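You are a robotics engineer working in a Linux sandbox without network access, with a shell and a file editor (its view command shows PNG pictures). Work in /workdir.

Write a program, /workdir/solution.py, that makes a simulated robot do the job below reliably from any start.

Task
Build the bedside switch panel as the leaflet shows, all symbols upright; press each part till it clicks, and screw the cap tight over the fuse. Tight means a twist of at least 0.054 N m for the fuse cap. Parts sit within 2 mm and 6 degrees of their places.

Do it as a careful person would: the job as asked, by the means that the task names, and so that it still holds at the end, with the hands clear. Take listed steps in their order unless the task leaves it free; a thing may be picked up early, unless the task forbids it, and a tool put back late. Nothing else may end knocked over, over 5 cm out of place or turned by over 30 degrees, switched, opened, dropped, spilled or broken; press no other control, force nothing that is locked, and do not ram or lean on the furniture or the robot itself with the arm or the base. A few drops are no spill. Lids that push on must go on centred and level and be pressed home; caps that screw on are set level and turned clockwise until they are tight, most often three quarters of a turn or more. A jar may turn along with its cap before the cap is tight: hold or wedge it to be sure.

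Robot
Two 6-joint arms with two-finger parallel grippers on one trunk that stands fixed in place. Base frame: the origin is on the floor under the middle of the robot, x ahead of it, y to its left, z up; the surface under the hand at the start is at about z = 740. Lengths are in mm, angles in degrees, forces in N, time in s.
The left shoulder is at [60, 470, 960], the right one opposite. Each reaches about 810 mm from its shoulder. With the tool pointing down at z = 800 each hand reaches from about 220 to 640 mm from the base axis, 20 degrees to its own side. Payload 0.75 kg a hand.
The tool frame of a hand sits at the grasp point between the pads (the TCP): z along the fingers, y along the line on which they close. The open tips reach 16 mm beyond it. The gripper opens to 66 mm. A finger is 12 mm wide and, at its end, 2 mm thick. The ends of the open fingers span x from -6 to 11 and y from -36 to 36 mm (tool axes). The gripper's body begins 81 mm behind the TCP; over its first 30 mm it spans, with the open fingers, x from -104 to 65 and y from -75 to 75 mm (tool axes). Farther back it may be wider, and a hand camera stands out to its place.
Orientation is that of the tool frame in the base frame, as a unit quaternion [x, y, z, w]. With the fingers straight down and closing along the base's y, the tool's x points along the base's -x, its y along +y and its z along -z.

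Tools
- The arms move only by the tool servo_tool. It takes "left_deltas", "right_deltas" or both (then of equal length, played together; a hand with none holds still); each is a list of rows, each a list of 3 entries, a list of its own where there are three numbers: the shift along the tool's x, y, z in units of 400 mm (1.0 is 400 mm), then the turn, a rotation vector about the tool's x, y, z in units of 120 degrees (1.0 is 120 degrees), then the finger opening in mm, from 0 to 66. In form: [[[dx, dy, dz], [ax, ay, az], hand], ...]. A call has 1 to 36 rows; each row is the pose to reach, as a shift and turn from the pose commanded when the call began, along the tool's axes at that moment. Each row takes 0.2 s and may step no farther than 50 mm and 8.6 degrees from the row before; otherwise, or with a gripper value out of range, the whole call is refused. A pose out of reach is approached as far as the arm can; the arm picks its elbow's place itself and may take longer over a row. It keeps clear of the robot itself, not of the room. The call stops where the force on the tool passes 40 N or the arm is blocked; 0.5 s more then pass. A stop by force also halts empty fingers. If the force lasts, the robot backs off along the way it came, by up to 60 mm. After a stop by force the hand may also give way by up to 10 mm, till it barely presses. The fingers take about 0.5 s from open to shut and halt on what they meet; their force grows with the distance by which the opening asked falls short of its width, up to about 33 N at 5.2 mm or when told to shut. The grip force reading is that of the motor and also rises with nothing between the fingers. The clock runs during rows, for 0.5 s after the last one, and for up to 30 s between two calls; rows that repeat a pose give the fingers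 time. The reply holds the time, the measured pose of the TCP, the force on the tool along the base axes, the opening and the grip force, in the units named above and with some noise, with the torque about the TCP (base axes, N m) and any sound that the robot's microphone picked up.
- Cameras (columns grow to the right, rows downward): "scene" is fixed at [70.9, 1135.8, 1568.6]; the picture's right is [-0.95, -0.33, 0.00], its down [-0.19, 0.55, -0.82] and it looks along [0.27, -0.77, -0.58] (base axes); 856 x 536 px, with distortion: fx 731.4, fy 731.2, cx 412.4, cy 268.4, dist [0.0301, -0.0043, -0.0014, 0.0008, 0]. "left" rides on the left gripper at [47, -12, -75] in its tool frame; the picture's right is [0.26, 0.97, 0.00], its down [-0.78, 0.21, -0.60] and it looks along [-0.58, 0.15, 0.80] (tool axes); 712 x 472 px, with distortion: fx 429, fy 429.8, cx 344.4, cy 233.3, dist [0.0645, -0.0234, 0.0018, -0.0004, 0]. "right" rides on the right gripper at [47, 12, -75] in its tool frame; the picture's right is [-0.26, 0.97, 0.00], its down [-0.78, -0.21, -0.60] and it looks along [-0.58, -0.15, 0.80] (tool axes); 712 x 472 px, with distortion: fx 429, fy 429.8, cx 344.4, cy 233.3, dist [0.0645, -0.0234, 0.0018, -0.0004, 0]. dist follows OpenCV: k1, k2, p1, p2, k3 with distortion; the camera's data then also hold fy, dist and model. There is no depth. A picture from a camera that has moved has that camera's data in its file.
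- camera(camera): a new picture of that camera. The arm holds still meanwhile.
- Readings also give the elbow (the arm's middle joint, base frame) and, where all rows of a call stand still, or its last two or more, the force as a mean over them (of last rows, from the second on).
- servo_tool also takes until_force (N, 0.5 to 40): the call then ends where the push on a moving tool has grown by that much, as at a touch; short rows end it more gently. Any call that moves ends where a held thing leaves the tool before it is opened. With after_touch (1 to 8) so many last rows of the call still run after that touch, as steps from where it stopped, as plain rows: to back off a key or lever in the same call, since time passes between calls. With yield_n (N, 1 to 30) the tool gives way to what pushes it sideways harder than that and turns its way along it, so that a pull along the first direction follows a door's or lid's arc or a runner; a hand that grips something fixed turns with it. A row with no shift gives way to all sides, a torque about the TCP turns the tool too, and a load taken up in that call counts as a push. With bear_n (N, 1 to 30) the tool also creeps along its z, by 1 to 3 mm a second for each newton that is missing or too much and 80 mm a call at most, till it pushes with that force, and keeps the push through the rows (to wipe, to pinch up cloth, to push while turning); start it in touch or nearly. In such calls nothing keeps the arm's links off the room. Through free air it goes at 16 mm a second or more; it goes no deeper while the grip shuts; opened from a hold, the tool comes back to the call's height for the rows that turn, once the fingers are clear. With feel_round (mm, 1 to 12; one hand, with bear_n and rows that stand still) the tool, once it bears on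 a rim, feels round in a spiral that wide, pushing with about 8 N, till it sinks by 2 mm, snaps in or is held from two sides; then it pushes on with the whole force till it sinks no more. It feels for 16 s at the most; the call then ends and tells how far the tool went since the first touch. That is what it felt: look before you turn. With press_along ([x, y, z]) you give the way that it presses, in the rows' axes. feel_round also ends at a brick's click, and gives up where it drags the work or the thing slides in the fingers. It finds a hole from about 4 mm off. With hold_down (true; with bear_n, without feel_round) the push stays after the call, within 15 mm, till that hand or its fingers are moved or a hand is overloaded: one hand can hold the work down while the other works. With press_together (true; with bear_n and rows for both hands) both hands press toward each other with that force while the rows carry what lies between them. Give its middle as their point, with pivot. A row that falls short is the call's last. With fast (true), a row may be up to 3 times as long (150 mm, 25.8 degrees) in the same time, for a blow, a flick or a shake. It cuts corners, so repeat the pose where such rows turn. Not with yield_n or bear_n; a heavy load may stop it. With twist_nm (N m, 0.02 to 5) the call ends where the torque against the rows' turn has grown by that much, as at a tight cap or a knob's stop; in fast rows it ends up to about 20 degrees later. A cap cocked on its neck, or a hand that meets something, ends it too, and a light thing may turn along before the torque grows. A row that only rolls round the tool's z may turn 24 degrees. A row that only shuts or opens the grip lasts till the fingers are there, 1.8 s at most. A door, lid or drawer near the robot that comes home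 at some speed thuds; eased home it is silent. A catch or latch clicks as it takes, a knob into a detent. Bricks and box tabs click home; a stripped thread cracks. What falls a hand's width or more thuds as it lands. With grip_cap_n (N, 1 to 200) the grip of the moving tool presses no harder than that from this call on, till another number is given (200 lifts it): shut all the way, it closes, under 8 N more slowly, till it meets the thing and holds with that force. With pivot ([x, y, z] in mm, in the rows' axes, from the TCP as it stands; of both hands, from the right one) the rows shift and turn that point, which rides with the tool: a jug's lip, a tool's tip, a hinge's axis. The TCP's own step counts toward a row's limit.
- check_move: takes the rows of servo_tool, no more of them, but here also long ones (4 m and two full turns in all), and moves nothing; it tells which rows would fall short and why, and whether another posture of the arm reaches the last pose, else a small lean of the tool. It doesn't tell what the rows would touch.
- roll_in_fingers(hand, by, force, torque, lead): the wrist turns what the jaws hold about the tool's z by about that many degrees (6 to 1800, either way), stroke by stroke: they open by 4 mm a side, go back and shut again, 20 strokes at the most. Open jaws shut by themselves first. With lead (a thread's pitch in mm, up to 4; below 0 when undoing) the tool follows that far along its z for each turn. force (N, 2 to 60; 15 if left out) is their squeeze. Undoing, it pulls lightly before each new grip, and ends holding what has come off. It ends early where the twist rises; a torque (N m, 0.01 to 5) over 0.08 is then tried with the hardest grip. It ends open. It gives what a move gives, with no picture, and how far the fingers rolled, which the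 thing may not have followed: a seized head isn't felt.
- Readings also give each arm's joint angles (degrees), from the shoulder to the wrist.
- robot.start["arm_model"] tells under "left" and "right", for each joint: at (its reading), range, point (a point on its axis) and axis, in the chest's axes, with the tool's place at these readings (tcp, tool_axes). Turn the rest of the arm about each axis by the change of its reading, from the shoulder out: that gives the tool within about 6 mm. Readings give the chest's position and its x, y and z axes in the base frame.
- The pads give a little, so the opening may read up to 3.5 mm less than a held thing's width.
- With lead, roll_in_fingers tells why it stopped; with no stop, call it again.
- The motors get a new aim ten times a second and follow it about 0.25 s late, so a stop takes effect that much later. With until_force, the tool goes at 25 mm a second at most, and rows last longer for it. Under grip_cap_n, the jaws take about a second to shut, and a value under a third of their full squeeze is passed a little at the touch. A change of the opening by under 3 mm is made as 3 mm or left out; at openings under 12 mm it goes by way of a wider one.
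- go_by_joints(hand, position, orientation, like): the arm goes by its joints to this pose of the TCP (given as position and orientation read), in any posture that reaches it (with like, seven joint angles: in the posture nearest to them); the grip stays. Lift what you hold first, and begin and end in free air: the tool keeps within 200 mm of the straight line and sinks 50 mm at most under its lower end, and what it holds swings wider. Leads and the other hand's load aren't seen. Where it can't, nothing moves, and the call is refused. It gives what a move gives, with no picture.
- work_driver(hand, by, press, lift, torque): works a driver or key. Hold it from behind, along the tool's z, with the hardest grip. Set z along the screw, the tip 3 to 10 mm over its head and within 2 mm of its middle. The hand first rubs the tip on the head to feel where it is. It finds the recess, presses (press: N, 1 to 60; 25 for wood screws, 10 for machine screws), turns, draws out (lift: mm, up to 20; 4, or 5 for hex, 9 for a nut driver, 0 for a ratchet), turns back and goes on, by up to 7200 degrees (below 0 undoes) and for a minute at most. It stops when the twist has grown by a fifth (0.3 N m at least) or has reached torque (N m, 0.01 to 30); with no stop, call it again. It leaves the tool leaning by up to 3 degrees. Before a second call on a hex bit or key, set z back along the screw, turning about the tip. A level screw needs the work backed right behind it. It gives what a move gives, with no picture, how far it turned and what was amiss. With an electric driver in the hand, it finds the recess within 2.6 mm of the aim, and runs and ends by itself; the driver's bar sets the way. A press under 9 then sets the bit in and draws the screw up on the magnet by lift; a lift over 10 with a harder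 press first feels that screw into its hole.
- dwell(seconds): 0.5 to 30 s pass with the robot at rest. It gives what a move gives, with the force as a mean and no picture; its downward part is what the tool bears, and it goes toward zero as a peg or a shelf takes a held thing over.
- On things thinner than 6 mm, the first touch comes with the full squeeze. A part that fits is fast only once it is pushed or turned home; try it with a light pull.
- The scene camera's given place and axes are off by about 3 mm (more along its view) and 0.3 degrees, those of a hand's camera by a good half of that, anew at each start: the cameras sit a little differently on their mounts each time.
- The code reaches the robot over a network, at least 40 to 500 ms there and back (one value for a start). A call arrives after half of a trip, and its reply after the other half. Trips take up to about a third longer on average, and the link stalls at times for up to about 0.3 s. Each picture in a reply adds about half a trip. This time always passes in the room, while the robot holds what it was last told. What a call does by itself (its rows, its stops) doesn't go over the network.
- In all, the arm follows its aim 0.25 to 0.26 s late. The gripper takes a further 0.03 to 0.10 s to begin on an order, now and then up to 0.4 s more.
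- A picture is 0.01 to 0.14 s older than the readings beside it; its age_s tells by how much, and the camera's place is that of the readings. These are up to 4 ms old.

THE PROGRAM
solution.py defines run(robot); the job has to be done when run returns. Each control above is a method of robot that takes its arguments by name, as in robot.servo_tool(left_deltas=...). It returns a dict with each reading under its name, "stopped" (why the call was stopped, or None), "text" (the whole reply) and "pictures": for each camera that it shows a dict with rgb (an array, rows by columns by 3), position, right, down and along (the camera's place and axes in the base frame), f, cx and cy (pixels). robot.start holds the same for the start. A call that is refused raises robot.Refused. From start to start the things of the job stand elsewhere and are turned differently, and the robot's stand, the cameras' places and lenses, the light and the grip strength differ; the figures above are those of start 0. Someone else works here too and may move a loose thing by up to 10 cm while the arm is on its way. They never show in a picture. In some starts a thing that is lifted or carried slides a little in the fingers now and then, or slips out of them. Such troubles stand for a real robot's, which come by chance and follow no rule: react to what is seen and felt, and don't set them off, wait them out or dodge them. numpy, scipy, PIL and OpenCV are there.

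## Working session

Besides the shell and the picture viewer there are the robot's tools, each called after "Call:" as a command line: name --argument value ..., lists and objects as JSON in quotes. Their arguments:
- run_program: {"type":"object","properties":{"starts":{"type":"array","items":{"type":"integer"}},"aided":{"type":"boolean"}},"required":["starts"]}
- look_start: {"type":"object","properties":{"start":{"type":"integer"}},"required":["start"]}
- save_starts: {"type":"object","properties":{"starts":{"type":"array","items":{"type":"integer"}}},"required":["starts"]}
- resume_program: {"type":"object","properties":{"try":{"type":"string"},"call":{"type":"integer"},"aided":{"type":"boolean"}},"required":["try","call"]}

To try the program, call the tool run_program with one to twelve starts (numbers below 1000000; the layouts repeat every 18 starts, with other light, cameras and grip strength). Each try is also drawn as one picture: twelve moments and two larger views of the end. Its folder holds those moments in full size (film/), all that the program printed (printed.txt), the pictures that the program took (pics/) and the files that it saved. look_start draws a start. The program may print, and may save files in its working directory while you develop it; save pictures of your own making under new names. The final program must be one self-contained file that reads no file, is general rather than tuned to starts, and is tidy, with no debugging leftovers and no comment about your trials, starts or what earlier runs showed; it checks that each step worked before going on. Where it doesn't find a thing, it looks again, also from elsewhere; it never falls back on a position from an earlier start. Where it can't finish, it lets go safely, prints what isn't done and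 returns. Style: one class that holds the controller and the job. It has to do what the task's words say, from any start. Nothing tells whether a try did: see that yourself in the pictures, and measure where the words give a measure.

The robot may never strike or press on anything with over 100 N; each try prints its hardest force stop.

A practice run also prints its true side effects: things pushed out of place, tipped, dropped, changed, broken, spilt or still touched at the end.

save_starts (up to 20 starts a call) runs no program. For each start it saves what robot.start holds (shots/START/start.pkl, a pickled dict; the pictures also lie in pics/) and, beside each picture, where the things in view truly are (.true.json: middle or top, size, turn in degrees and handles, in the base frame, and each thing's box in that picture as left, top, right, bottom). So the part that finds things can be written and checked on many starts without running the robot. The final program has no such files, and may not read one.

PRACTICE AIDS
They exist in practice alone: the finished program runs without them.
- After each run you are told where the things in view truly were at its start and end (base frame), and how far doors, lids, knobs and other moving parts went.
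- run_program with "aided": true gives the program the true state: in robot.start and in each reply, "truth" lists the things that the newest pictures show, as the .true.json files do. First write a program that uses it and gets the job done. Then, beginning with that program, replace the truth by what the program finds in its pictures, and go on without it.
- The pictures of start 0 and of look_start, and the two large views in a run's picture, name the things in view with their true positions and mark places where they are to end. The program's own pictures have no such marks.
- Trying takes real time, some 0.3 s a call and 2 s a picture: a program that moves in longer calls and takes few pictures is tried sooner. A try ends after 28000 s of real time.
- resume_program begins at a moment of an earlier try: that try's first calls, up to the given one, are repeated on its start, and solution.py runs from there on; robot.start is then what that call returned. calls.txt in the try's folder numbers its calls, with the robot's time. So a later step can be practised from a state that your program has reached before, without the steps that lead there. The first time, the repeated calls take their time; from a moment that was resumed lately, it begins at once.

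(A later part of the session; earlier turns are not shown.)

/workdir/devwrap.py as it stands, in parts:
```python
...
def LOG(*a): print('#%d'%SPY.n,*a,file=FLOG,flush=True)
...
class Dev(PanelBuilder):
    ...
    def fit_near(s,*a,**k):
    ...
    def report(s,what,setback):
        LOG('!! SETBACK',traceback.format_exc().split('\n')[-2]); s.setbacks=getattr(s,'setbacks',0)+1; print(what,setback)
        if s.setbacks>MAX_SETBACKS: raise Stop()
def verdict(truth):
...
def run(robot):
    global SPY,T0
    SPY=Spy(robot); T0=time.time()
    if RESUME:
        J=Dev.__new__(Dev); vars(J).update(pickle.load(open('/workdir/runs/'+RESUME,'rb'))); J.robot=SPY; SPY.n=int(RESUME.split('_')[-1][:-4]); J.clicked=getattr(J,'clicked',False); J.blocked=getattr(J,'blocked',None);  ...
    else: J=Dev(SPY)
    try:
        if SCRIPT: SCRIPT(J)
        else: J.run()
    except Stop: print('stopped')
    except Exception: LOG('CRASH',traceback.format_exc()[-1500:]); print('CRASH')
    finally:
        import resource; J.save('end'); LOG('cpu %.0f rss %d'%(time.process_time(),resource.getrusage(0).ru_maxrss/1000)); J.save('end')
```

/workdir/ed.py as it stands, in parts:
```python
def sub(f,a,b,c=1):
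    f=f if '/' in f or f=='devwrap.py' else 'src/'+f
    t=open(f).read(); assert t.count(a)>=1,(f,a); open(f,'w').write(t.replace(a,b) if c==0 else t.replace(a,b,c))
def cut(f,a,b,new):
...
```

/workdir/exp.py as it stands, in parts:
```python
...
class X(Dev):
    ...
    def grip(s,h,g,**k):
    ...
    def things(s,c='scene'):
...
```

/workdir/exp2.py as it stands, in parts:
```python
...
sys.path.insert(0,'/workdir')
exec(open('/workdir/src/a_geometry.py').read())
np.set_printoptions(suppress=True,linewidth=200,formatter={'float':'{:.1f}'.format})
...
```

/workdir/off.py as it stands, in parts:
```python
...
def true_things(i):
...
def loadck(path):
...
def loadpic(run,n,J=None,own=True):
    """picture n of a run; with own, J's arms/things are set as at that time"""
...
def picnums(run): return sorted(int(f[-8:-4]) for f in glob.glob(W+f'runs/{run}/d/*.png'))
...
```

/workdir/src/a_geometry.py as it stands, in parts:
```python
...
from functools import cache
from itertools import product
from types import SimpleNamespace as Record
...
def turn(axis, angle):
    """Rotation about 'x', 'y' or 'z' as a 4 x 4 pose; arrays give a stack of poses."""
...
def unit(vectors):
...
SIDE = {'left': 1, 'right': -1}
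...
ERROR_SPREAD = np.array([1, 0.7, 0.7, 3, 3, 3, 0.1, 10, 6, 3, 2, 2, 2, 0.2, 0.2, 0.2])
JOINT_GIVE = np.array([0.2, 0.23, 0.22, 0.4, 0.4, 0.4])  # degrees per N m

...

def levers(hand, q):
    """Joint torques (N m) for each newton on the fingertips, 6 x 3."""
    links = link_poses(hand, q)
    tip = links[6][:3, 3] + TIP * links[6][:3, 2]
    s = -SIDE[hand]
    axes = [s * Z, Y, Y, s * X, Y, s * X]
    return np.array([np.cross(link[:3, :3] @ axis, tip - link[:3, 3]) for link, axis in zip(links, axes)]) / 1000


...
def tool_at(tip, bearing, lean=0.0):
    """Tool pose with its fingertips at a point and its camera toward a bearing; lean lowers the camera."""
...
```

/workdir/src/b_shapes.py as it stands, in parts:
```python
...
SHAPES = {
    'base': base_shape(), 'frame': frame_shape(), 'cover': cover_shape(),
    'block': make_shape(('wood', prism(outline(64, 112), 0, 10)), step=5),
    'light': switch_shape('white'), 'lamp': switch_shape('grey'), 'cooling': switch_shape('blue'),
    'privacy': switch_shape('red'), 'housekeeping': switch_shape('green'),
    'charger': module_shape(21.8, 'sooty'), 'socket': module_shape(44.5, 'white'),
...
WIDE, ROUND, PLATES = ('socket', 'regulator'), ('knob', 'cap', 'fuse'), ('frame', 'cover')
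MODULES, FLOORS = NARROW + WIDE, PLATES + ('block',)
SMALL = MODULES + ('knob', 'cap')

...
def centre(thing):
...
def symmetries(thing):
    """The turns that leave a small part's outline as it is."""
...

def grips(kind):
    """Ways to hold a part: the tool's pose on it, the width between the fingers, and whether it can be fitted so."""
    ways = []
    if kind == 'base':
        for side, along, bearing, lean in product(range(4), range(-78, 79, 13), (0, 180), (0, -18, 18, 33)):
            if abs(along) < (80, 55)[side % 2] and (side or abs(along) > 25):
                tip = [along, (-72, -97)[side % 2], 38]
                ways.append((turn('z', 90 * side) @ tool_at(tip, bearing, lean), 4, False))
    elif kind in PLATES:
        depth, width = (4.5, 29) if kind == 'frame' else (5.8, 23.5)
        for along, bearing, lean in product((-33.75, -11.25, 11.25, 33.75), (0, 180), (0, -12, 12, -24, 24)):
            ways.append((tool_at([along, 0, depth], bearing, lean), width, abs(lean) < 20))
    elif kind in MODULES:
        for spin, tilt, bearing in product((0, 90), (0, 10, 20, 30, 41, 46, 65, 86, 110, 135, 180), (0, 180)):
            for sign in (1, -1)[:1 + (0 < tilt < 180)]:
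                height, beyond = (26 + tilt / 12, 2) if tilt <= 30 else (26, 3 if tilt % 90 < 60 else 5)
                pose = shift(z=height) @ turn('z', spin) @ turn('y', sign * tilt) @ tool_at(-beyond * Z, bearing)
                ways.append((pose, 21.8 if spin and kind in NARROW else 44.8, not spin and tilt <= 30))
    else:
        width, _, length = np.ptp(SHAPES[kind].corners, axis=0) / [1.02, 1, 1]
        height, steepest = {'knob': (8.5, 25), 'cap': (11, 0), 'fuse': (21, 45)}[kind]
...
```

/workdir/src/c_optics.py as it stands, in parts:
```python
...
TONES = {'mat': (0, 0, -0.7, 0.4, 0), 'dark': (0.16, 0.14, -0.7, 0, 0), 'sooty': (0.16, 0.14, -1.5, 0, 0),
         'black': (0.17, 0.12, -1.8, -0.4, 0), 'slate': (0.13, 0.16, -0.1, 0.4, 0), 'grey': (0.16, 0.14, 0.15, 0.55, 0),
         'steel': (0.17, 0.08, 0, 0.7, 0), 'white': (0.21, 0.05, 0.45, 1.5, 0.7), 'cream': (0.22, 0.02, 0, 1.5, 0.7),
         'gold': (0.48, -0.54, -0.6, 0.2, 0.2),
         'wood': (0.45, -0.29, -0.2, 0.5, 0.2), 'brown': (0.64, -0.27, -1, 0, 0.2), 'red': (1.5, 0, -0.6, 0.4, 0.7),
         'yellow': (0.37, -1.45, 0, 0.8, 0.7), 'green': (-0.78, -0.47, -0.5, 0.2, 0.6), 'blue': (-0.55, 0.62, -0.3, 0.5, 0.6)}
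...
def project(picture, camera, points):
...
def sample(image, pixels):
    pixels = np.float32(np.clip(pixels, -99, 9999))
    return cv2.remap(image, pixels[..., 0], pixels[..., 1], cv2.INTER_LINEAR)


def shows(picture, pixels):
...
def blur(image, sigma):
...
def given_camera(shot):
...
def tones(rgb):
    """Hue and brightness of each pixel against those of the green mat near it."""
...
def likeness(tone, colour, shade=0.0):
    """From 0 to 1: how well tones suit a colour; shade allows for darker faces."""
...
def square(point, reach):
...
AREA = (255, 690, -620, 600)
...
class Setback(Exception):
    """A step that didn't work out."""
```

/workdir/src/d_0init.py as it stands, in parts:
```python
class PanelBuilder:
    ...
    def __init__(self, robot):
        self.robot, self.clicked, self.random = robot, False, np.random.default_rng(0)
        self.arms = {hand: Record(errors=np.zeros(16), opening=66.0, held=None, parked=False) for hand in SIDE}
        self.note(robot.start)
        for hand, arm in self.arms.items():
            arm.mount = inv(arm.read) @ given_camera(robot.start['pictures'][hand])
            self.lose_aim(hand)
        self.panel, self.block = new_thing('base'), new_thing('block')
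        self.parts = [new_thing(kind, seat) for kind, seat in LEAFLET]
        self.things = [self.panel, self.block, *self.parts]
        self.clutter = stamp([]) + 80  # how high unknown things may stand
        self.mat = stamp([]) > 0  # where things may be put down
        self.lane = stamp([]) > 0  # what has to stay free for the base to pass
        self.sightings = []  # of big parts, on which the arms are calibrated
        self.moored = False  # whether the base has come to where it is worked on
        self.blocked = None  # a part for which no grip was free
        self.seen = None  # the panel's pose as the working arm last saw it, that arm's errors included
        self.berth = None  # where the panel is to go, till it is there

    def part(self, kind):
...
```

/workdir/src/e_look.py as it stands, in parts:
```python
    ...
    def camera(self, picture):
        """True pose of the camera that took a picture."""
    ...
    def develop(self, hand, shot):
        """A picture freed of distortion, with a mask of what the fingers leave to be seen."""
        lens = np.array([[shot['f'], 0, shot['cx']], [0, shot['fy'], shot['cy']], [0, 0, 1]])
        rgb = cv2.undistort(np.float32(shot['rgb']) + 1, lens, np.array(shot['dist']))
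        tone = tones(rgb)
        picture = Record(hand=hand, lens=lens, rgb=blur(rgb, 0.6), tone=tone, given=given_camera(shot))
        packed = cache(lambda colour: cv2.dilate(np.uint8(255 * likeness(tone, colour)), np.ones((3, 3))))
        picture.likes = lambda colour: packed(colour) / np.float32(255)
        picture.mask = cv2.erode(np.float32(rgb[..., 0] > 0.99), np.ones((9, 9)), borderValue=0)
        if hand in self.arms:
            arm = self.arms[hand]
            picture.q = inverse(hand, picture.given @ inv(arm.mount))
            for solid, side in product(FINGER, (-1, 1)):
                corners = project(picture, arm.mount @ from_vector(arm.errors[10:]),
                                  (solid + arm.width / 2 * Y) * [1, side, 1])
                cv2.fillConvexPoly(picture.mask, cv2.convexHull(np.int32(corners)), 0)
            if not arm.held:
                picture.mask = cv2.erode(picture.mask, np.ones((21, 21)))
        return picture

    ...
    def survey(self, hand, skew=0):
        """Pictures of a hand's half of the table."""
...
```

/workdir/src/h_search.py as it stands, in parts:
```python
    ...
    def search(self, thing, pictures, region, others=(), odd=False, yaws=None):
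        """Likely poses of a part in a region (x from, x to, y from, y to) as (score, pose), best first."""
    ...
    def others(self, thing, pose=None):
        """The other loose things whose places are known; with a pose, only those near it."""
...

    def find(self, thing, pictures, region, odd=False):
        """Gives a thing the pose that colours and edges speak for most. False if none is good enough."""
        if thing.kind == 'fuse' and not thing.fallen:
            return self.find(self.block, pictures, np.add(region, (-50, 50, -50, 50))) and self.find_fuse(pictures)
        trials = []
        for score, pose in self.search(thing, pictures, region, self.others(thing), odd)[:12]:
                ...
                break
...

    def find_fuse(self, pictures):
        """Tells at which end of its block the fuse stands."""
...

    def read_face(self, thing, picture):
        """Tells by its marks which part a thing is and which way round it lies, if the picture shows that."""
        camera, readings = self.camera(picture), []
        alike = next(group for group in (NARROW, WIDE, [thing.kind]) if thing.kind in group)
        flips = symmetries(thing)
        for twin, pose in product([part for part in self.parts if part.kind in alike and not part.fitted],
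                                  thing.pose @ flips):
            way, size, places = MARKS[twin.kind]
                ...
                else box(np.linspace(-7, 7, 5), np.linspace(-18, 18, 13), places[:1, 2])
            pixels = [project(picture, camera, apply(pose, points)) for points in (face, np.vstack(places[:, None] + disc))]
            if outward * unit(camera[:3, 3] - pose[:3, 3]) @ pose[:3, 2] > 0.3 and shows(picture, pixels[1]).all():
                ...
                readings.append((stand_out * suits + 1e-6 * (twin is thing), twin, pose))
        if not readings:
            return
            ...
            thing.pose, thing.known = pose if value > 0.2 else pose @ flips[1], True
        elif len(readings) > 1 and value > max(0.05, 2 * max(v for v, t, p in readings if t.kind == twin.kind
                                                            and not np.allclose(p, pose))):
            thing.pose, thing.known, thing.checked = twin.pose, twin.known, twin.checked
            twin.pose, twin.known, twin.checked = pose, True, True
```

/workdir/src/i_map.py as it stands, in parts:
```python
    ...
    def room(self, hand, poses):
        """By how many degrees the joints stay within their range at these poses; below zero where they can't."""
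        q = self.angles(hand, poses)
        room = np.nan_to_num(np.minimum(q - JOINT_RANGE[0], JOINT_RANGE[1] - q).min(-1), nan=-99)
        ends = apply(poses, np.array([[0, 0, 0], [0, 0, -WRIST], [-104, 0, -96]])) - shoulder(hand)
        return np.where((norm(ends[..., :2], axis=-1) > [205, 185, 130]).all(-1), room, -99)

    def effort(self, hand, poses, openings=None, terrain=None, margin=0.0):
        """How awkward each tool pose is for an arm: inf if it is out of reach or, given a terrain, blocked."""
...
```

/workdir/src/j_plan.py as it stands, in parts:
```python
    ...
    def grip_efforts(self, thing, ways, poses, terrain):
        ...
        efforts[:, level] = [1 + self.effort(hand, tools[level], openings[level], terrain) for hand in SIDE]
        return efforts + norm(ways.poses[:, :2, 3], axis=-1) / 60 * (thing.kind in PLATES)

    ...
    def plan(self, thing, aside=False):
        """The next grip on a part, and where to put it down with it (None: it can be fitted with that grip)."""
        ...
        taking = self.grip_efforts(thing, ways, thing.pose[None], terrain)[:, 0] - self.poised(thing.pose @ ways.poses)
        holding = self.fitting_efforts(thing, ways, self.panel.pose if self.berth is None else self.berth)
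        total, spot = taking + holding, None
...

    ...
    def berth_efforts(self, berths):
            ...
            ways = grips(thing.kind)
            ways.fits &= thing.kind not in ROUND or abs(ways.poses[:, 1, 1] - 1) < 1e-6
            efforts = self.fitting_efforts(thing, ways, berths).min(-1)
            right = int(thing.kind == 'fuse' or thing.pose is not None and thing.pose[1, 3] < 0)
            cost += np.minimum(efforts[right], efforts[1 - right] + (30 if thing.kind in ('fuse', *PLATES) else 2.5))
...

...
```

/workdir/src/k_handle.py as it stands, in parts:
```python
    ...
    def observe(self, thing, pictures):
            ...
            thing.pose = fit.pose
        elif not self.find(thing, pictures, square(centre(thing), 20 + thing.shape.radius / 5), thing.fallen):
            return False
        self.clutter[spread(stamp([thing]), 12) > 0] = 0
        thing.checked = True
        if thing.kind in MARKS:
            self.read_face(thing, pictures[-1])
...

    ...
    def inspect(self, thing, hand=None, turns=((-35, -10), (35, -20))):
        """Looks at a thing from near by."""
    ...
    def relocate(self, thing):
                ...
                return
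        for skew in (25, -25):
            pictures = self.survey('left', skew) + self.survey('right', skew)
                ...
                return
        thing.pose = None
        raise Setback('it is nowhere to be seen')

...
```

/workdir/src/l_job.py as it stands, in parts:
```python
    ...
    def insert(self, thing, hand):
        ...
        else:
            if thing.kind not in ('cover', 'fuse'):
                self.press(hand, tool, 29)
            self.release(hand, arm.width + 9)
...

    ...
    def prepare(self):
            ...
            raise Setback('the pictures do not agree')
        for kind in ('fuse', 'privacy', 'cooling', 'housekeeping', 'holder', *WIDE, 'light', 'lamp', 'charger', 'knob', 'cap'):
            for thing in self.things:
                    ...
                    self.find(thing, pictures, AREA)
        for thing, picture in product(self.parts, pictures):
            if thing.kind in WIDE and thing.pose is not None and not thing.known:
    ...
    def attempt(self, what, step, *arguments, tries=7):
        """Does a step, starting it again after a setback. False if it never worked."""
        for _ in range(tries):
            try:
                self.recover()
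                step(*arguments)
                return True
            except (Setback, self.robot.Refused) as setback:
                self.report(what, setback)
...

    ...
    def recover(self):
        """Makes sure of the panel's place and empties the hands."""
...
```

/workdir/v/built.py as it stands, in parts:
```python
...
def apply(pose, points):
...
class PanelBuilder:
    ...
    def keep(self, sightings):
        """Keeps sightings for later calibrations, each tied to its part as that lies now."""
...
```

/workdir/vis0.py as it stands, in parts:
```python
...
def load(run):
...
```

View /workdir/v/m.png

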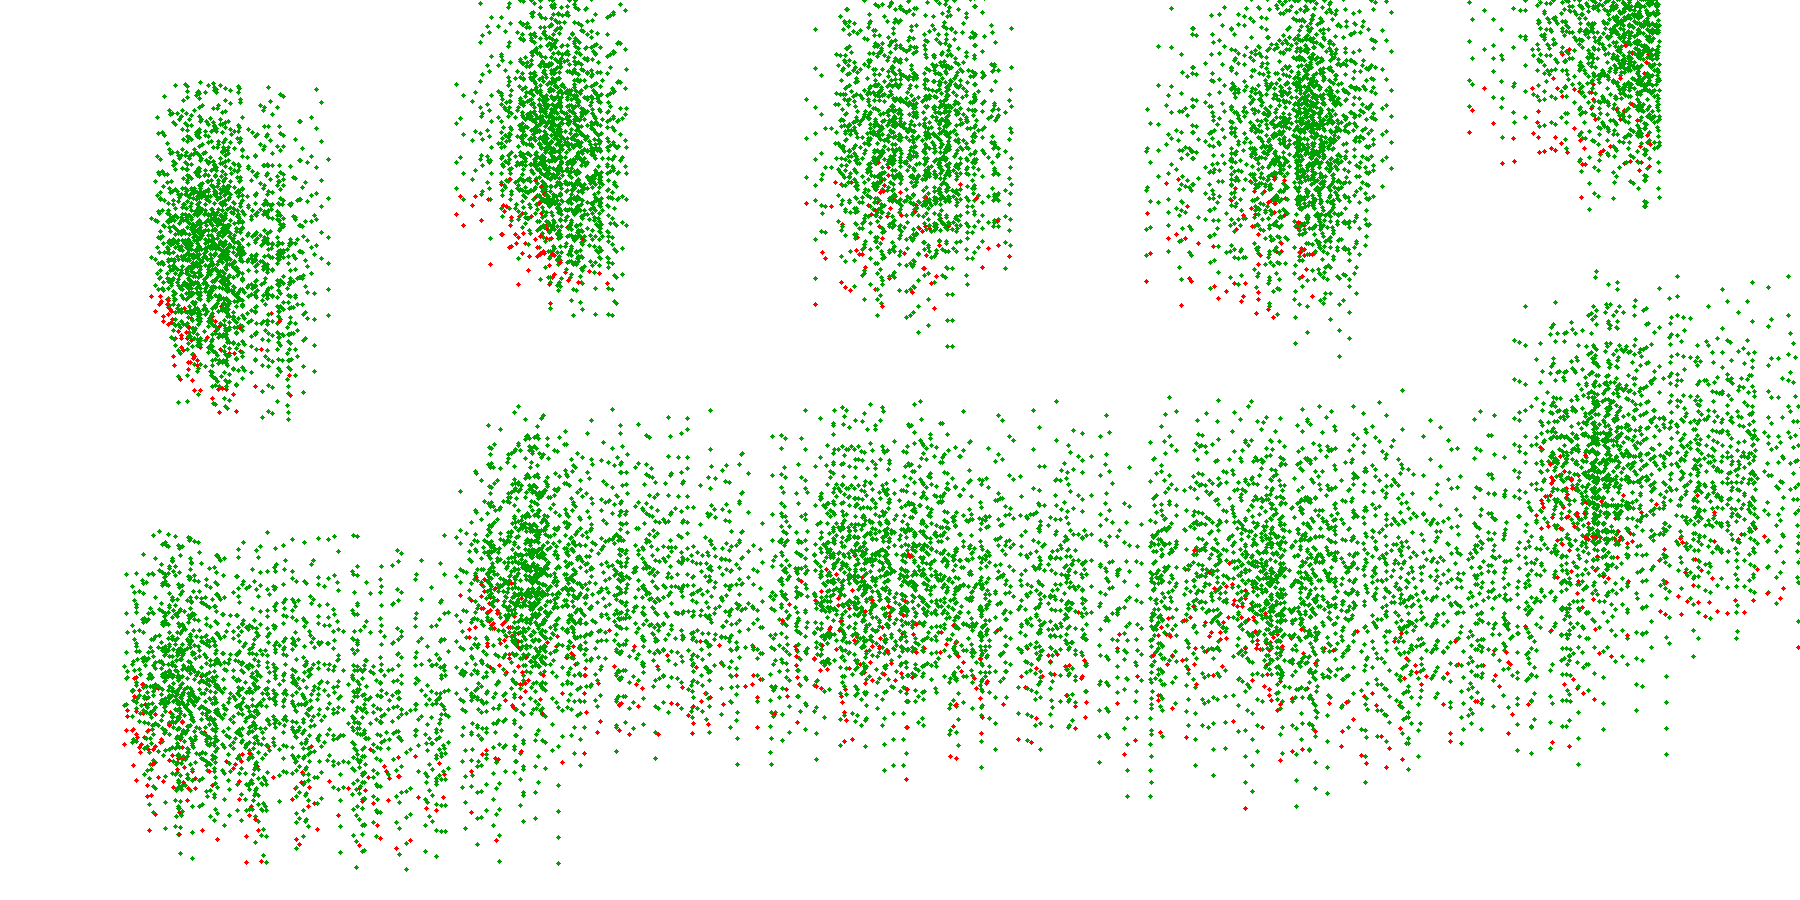

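```bash
cd /workdir; cat > an11.py <<'E'
from off import *
from scipy.optimize import minimize
P,L,S=pickle.load(open('v/keep.pkl','rb'))
def quad(x,x0,z0):
    a,b=x[...,0]-x0,x[...,2]-z0; return np.hypot(np.maximum(a,0),np.maximum(b,0))+np.minimum(np.maximum(a,b),0)
def gaps(v):
    c=apply(P,np.array([[v[0],0,v[1]],[v[7],0,v[8]]]))
    r=norm(c[...,:2]-[60,470],axis=-1); col=np.stack([r,r*0,c[...,2]],-1)
    return np.c_[quad(c,v[3],v[4]),quad(col,v[5],v[6])]-[v[2],v[9],v[2],v[9]]
def loss(v):
    g=gaps(v).min(1); return np.logaddexp(0,np.where(L,g,-g)/2).sum()+1e-3*((v-v0)**2).sum()
v0=np.array([0,-50,90,160,750,90,900,0,-130,70.])
v=minimize(loss,v0,method='Powell').x; v=minimize(loss,v,method='Nelder-Mead',options=dict(maxfev=6000)).x
G=gaps(v); g=G.min(1); print(v,loss(v),'bad:max gap',np.sort(g[L])[-6:],'ok:min',np.sort(g[~L])[:6],np.bincount(G[L].argmin(1)))
E
python3 an11.py
```

```text
[  -4.87  -69.53   83.51  156.56  826.65   89.6   879.21  -70.32 -119.     60.8 ] 384.49803853213047 bad:max gap [14.   19.94 20.72 21.31 21.67 23.16] ok:min [-29.25 -21.42 -13.14 -12.23 -12.07 -11.1 ] [73 14 44  5]
```

```bash
cd /workdir; cat > an11.py <<'E'
from off import *
from scipy.optimize import minimize
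P,L,S=pickle.load(open('v/keep.pkl','rb'))
def quad(x,x0,z0):
    a,b=x[...,0]-x0,x[...,2]-z0; return np.hypot(np.maximum(a,0),np.maximum(b,0))+np.minimum(np.maximum(a,b),0)
def gaps(v):
    s=v[4:].reshape(-1,4); c=apply(P,s[:,:3])
    r=norm(c[...,:2]-[60,470],axis=-1); col=np.stack([r,r*0,c[...,2]],-1)
    return np.c_[quad(c,v[0],v[1])-s[:,3],quad(col,v[2],v[3])-s[:,3]]
def loss(v):
    g=-np.log(np.exp(-gaps(v).clip(-200,300)/2).sum(1))*2; return (np.logaddexp(0,np.where(L,g,-g)/2)).sum()+3e-4*((v-v0)**2).sum()
rng=np.random.default_rng(0)
for k in range(6):
    v0=np.array([170,810,90,880, 0,0,0,35, 0,0,-60,60, 0,0,-120,70, -70,0,-100,50, 50,0,-90,50.])+rng.normal(0,15,24)
    v=minimize(loss,v0,method='L-BFGS-B').x
    G=gaps(v); g=G.min(1); print(v.round(),'%.0f'%loss(v),'bad',np.sort(g[L])[-3:],'ok',np.sort(g[~L])[:3],np.bincount(G[L].argmin(1)))
E
python3 an11.py
```

```text
[ 150.  812.   70.  892.   -0.   11.  -17.   71.   -5.  -34.  -61.   72.  -35.   -3. -139.   59.  -93.   -3. -120.   56.   -6.    8. -106.   96.] 174 bad [11.58 12.31 12.39] ok [-16.79  -9.27  -8.9 ] [34 38  0 12  7  6 13  0  6 20]
[ 153.  812.   79.  881.   -7.    3.  -15.   32.   -1.    4.  -24.   75.   -9.   -6.  -98.   98.  -93.   -4. -112.   52.   30.   -8.  -83.   50.] 256 bad [12.22 13.23 17.47] ok [-19.05 -16.52 -12.46] [ 0 52 28  8  0  0 16 27  5]
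[ 157.  815.   78.  891.    0.    7.    0.   57.    4.   41.  -70.   60.   -7.  -32.  -58.   65.  -85.   -4. -115.   55.   38.  -18.  -95.   49.] 122 bad [ 7.04  7.87 13.28] ok [-6.64 -4.97 -4.05] [25 12 33 14  5  0 21 12  9  5]
[ 154.  813.   81.  882.   -1.    4.  -24.   74.    3.  -10.  -66.   44.   -9.   -6.  -98.   97.  -91.   -4. -113.   53.   31.  -11.  -92.   51.] 256 bad [12.08 13.79 17.5 ] ok [-19.02 -16.61 -12.61] [52  0 28  8  0 16  0 27  5]
[ 156.  814.   77.  891.    0.    7.    1.   58.   -7.  -32.  -58.   66.    4.   41.  -70.   61.  -86.   -4. -115.   55.   38.  -18.  -95.   50.] 123 bad [ 7.    7.95 13.27] ok [-6.79 -5.15 -4.06] [24 34 12 14  5  0 12 21  9  5]
[ 156.  815.   77.  891.    0.    7.    0.   58.   -7.  -32.  -58.   66.    4.   41.  -70.   61.  -84.   -4. -116.   57.   38.  -17.  -95.   50.] 122 bad [ 7.07  7.89 13.15] ok [-6.83 -5.13 -4.01] [24 34 12 14  5  0 12 21  9  5]
```

```bash
cd /workdir; python3 - <<'E'
from ed import *
sub('a_geometry.py',"""def levers(""",'''def body_gap(hand, poses):
    """How far the hand, taken as a few balls, stays off the robot's stand and the column of its own arm."""
    x, y, z = np.moveaxis(apply(poses, HAND_BALLS[:, :3]), -1, 0)
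    stand = np.hypot((x - 157).clip(0), (z - 815).clip(0))
    column = np.hypot((np.hypot(x - 60, y - 470 * SIDE[hand]) - 78).clip(0), (z - 891).clip(0))
    return (np.minimum(stand, column) - HAND_BALLS[:, 3]).min(-1)


def levers(''')
sub('a_geometry.py',"JOINT_GIVE =","HAND_BALLS = np.array([(0, 0, 0, 58), (0, 38, -62, 65), (0, -38, -62, 65), (-85, 0, -115, 57), (38, 0, -95, 58)])\nJOINT_GIVE =")
cut('i_map.py',"        ends = apply(poses","    def effort","""        return np.minimum(room, (body_gap(hand, poses) - 10) / 1.5)

""")
sub('i_map.py','''"""By how many degrees the joints stay within their range at these poses; below zero where they can't."""''','''"""By about how many degrees the arm stays within its bounds at these poses; below zero where it can't."""''')
cut('b_shapes.py',"        depth, width = (4.5, 29)","    elif kind in MODULES","""        for spin, across, width, alongs, steepest in BARS[kind]:
            for side, along, bearing, lean in product((1, -1)[:1 + (across > 0)], alongs, (0, 180), range(-36, 37, 12)):
                tip = [along, side * across, (4.5 if kind == 'frame' else 5.8) + max(0, abs(lean) - 12) / 12]
                if abs(lean) <= steepest:
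                    ways.append((turn('z', spin) @ tool_at(tip, bearing, lean), width, abs(lean) < 30))
""")
sub('b_shapes.py',"def grips(kind):","""# Bars by which the plates can be held: their turn, distance from the middle, width, places along them, greatest lean.
WINDOWS = (-33.75, -11.25, 11.25, 33.75)
BARS = {'frame': [(0, 0, 29, WINDOWS, 24), (0, 64.75, 18.5, WINDOWS, 24), (90, 82.75, 32.5, (-30, 30), 36)],
        'cover': [(0, 0, 23.5, WINDOWS, 36), (0, 68.1, 19.75, WINDOWS, 36), (90, 85.75, 34.5, (-26, 26), 36)]}


def grips(kind):""")
sub('j_plan.py',"norm(ways.poses[:, :2, 3], axis=-1) / 60 * (thing.kind in PLATES)","norm(ways.poses[:, :2, 3], axis=-1) / 40 * (thing.kind in PLATES)")
sub('j_plan.py',"""            ways.fits &= thing.kind not in ROUND or abs(ways.poses[:, 1, 1] - 1) < 1e-6
""","""            ways.fits &= thing.kind not in ROUND or abs(ways.poses[:, 1, 1] - 1) < 1e-6
            ways.fits &= norm(ways.poses[:, :2, 3], axis=-1) < 50
""")
sub('j_plan.py',"""        holding = self.fitting""","""        taking += self.random.uniform(0, 0.4 * self.setbacks, taking.shape) if self.setbacks else 0
        holding = self.fitting""")
# jitter must stay the same within one try
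sub('j_plan.py',"""        taking += self.random.uniform(0, 0.4 * self.setbacks, taking.shape) if self.setbacks else 0
""","""        taking += np.random.default_rng(self.setbacks).uniform(0, 0.4 * self.setbacks, taking.shape)
""")
sub('d_0init.py',"""        self.blocked = None""","""        self.setbacks = 0  # in the present step; the more there were, the more its plans vary
        self.blocked = None""")
sub('l_job.py',"""        for _ in range(tries):
            try:
                self.recover()""","""        for self.setbacks in range(tries):
            try:
                self.recover()""")
sub('l_job.py',"except (Setback, self.robot.Refused) as setback","except (Setback, ValueError, self.robot.Refused) as setback")
sub('devwrap.py',"s.setbacks=getattr(s,'setbacks',0)+1","s.nset=getattr(s,'nset',0)+1")
sub('devwrap.py',"if s.setbacks>MAX_SETBACKS","if isinstance(setback,ValueError): LOG(traceback.format_exc()[-900:])\n        if s.nset>MAX_SETBACKS")
sub('devwrap.py',"J.blocked=getattr(J,'blocked',None);","J.blocked=getattr(J,'blocked',None); J.setbacks=J.nset=0;")
sub('devwrap.py',"l[:100]","l[:160]")
sub('l_job.py',"""            if thing.kind not in ('cover', 'fuse'):
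""","""            if thing.kind not in ('cover', 'fuse') and norm(arm.grip[:2, 3]) < 50:
""")
# pictures
sub('c_optics.py',"""    return cv2.remap(image, pixels[..., 0], pixels[..., 1], cv2.INTER_LINEAR)""","""    return np.float32(cv2.remap(image, pixels[..., 0], pixels[..., 1], cv2.INTER_LINEAR))""")
sub('e_look.py',"""        tone = tones(rgb)
        picture = Record(hand=hand, lens=lens, rgb=blur(rgb, 0.6), tone=tone, given=given_camera(shot))
        packed = cache(lambda colour: cv2.dilate(np.uint8(255 * likeness(tone, colour)), np.ones((3, 3))))
""","""        tone = np.float16(tones(rgb))
        picture = Record(hand=hand, lens=lens, rgb=np.uint8(blur(rgb, 0.6) * 0.996), tone=tone, given=given_camera(shot))
        packed = cache(lambda colour: cv2.dilate(np.uint8(255 * likeness(np.float32(tone), colour)), np.ones((3, 3))))
""")
cut('h_search.py',"    def find(self","    def find_fuse",'''    def trials(self, thing, pictures, region, odd=False, slack=0.0):
        """Poses that colours and edges speak for, as (merit, pose), best first; slack lets in poorer ones."""
        trials = []
        for score, pose in self.search(thing, pictures, region, self.others(thing), odd)[:12]:
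            if trials and max(merit for merit, _ in trials) > score + 1.7 + slack:
                break
            fit = self.fit_near(thing, pictures, pose)
            if fit.count > 10 and fit.share > 0.45:
                trials.append((score + 2 * fit.share, fit.pose))
        return sorted(trials, key=lambda trial: -trial[0])

    def find(self, thing, pictures, region, odd=False):
        """Gives a thing its likeliest pose in a region. False if none is good enough."""
        if thing.kind == 'fuse' and not thing.fallen:
            return self.find(self.block, pictures, np.add(region, (-50, 50, -50, 50))) and self.find_fuse(pictures)
        trials = self.trials(thing, pictures, region, odd)
        if not trials:
            return False
        last, thing.pose = thing.pose, trials[0][1]
        if thing.known and last is not None:
            twins = thing.pose @ symmetries(thing)
            probes = [[0, 0], [0 if thing.kind in ROUND else 20, 0], [0, 20], [1, 1]]
            gaps = norm((twins - last) @ probes, axis=1).max(1)
            thing.pose, thing.known = twins[gaps.argmin()], gaps.min() < 8
        else:
            thing.known = False
        return True

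    def share_out(self, things, pictures):
        """Finds parts that look alike, each at a place of its own."""
        for thing in things:
            thing.pose, thing.known, thing.checked = None, False, False
        options = {thing.kind: thing for thing in things}
        options = {kind: self.trials(thing, pictures, AREA, thing.fallen, 1)[:7] for kind, thing in options.items()}

        def merit(choice):
            places = [apply(pose, 15 * Z) for _, pose in choice if pose is not None]
            return sum(value for value, _ in choice) * all(norm(a - b) > 18 for a, b in combinations(places, 2))

        best = max(product(*(options[thing.kind] + [(0, None)] for thing in things)), key=merit)
        for thing, (_, pose) in zip(things, best):
            thing.pose = pose

''')
sub('a_geometry.py',"from itertools import product","from itertools import combinations, product")
cut('h_search.py',"            pixels = [project(picture","        if not readings:",'''            face, marks = (project(picture, camera, apply(pose, points))
                           for points in (face, np.vstack(places[:, None] + disc)))
            if outward * unit(camera[:3, 3] - pose[:3, 3]) @ pose[:3, 2] > 0.3 and shows(picture, marks).all():
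                plain = np.median(sample(tone, face[None])[0, shows(picture, face)], 0)
                stand_out = (sample(tone, marks[None])[0].mean(0) - plain) @ way
                colour = twin.shape.solids[-1][0]
                suits = likeness(np.r_[plain[:2], TONES[colour][3]], colour) > 0.03
                readings.append((stand_out * suits + 1e-6 * (twin is thing), twin, pose))
''')
sub('h_search.py',"camera, readings = self.camera(picture), []","camera, tone, readings = self.camera(picture), np.float32(picture.tone), []")
cut('h_search.py',"        elif len(readings) > 1 and value","            thing.pose, thing.known, thing.checked = twin","""        elif value > max(0.05, 2 * max((v for v, t, p in readings if t is twin and p is not pose), default=np.inf)):
""")
sub('h_search.py',"""        for twin, pose in product([part for part in self.parts if part.kind in alike and not part.fitted],
                                  thing.pose @ flips):""","""        twins = [part for part in self.parts if part.kind in alike and not part.fitted]
        for twin, pose in product(twins, thing.pose @ flips):""")
cut('l_job.py',"        for kind in ('fuse', 'privacy'","        for thing, picture in product(self.parts","""        for kind in ('fuse', 'privacy', 'cooling', 'housekeeping', 'holder'):
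            self.find(self.part(kind), pictures, AREA)
        for group in LOOK_ALIKES:
            self.share_out([thing for thing in self.parts if thing.kind in group], pictures)
        for kind in ('knob', 'cap'):
            self.find(self.part(kind), pictures, AREA)
""")
sub('b_shapes.py',"SMALL = MODULES + ('knob', 'cap')","SMALL, LOOK_ALIKES = MODULES + ('knob', 'cap'), (WIDE, ('light', 'lamp', 'charger'))")
cut('k_handle.py',"        for skew in (25, -25):","        thing.pose = None\n        raise Setback('it is nowhere","""        alike = next((group for group in LOOK_ALIKES if thing.kind in group), ())
        for skew in (25, -25):
            pictures = self.survey('left', skew) + self.survey('right', skew)
            if not self.find(thing, pictures, AREA, thing.fallen) and alike:
                self.share_out([part for part in self.parts if part.kind in alike and not part.fitted], pictures)
            if thing.pose is not None and self.inspect(thing):
                return
""")
sub('k_handle.py',"""        elif not self.find(thing, pictures, square(centre(thing), 20 + thing.shape.radius / 5), thing.fallen):
            return False
""","""        elif not self.find(thing, pictures, square(centre(thing), 20 + thing.shape.radius / 5), thing.fallen):
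            if thing.kind not in MODULES or fit.count <= 20 or fit.share < 0.62:
                return False
            thing.pose = fit.pose  # a module all right, but of another colour
""")
E
cat > an12.py <<'E'
"offline prepare on a dev run's first pictures"
from off import *
import resource
for run in sys.argv[1:]:
    ns=picnums(run); i=int(run.split('start')[1]); ck=min(int(f.split('_')[-1][:-4]) for f in glob.glob(f'runs/{run}/ck_*.pkl') if not f.endswith('ck_0.pkl'))
    J=loadck(f'{run}/ck_{ck}.pkl'); J.setbacks=0; t0=time.process_time()
    for t in J.things: t.shape=SHAPES[t.kind]
    for t in J.things[1:]:
        if t.kind not in PLATES: t.pose=None; t.known=t.checked=False
    ps=[loadpic(run,n,J,own=False)[1] for n in ns if n<=ck]
    for kind in ('fuse', 'privacy', 'cooling', 'housekeeping', 'holder'): J.find(J.part(kind),ps,AREA)
    for g in LOOK_ALIKES: J.share_out([t for t in J.parts if t.kind in g],ps)
    for k in ('knob','cap'): J.find(J.part(k),ps,AREA)
    for t,p in product(J.parts,ps):
        if t.kind in WIDE and t.pose is not None and not t.known: J.read_face(t,p)
    T=true_things(i); out=[]
    for t in J.parts:
        if t.pose is None: out.append(t.kind+' None'); continue
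        x=min(T,key=lambda x:norm(x.t['centre']-centre(t))); d=norm(x.t['centre']-centre(t))
        if x.kind!=t.kind or d>9: out.append('%s=%s d%.0f'%(t.kind,x.kind,d))
    print(run,out,'cpu %.0f rss %d'%(time.process_time()-t0,resource.getrusage(0).ru_maxrss/1000))
E
python3 an12.py 043_start10 043_start8 043_start0 043_start3; python3 - <<'E'
from off import *
P,L,S=pickle.load(open('v/keep.pkl','rb')); g=body_gap('left',P); print(np.sort(g[L])[-5:],(g[~L]<13).mean())
J=loadck('043_start0/ck_171.pkl'); J.setbacks=0; p=J.plan(J.part('frame')); print(p)
E
```

```text
043_start10 [] cpu 31 rss 572
043_start8 ['cover=cover d9'] cpu 30 rss 585
043_start0 [] cpu 29 rss 593
043_start3 ['frame=frame d10', 'light=light d10', 'privacy=privacy d11', 'holder=holder d9'] cpu 30 rss 597
[ 5.13  6.32  6.9   7.41 11.95] 0.12639766650461837
namespace(hand='left', grip=array([[  0.98,   0.  ,   0.21, -37.08],
       [  0.  ,  -1.  ,  -0.  ,  64.75],
       [  0.21,   0.  ,  -0.98,  20.15],
       [  0.  ,   0.  ,   0.  ,   1.  ]]), width=np.float64(18.5), spot=None)
```

```bash
cd /workdir && ls && wc -l src/*.py && cat mk.py
```

```text
C004.pkl
C005.pkl
__pycache__
aimv.py
an1.py
an10.py
an11.py
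an12.py
an2.py
an3.py
an3b.py
an4.py
an5.py
an6.py
an7.py
an8.py
an9.py
cal10.pkl
dev.py
devwrap.py
ed.py
exp.py
exp2.py
fit0.py
kin.py
lg.sh
log.txt
mk.py
mont.py
mount.pkl
off.py
pics
q.pkl
runs
s1.py
shots
show.py
sm.py
snd.py
solution.py
src
src_bak_040
start0
t.py
truth.py
v
vis0.py
  184 src/a_geometry.py
  243 src/b_shapes.py
  119 src/c_optics.py
   27 src/d_0init.py
  140 src/d_motion.py
   62 src/e_look.py
   58 src/f_fit.py
   58 src/g_calibrate.py
  165 src/h_search.py
   44 src/i_map.py
  106 src/j_plan.py
  208 src/k_handle.py
  267 src/l_job.py
 1681 total
"mk.py final | mk.py dev [stop=..] [resume=..] [script=file] [max=n]"
import sys,glob
src=''.join(open(f).read() for f in sorted(glob.glob('/workdir/src/*.py')))
if sys.argv[1]=='dev':
    o=dict(a.split('=') for a in sys.argv[2:])
    src+='\n'+open('/workdir/devwrap.py').read()+'\nSTOP_AT=%r; RESUME=%r; MAX_SETBACKS=%s; SCRIPT=None\n'%(o.get('stop'),o.get('resume'),o.get('max',6))+(open(o['script']).read() if 'script' in o else '')
compile(src,'solution.py','exec'); open('/workdir/solution.py','w').write(src); print(len(src.split('\n')),'lines')
```

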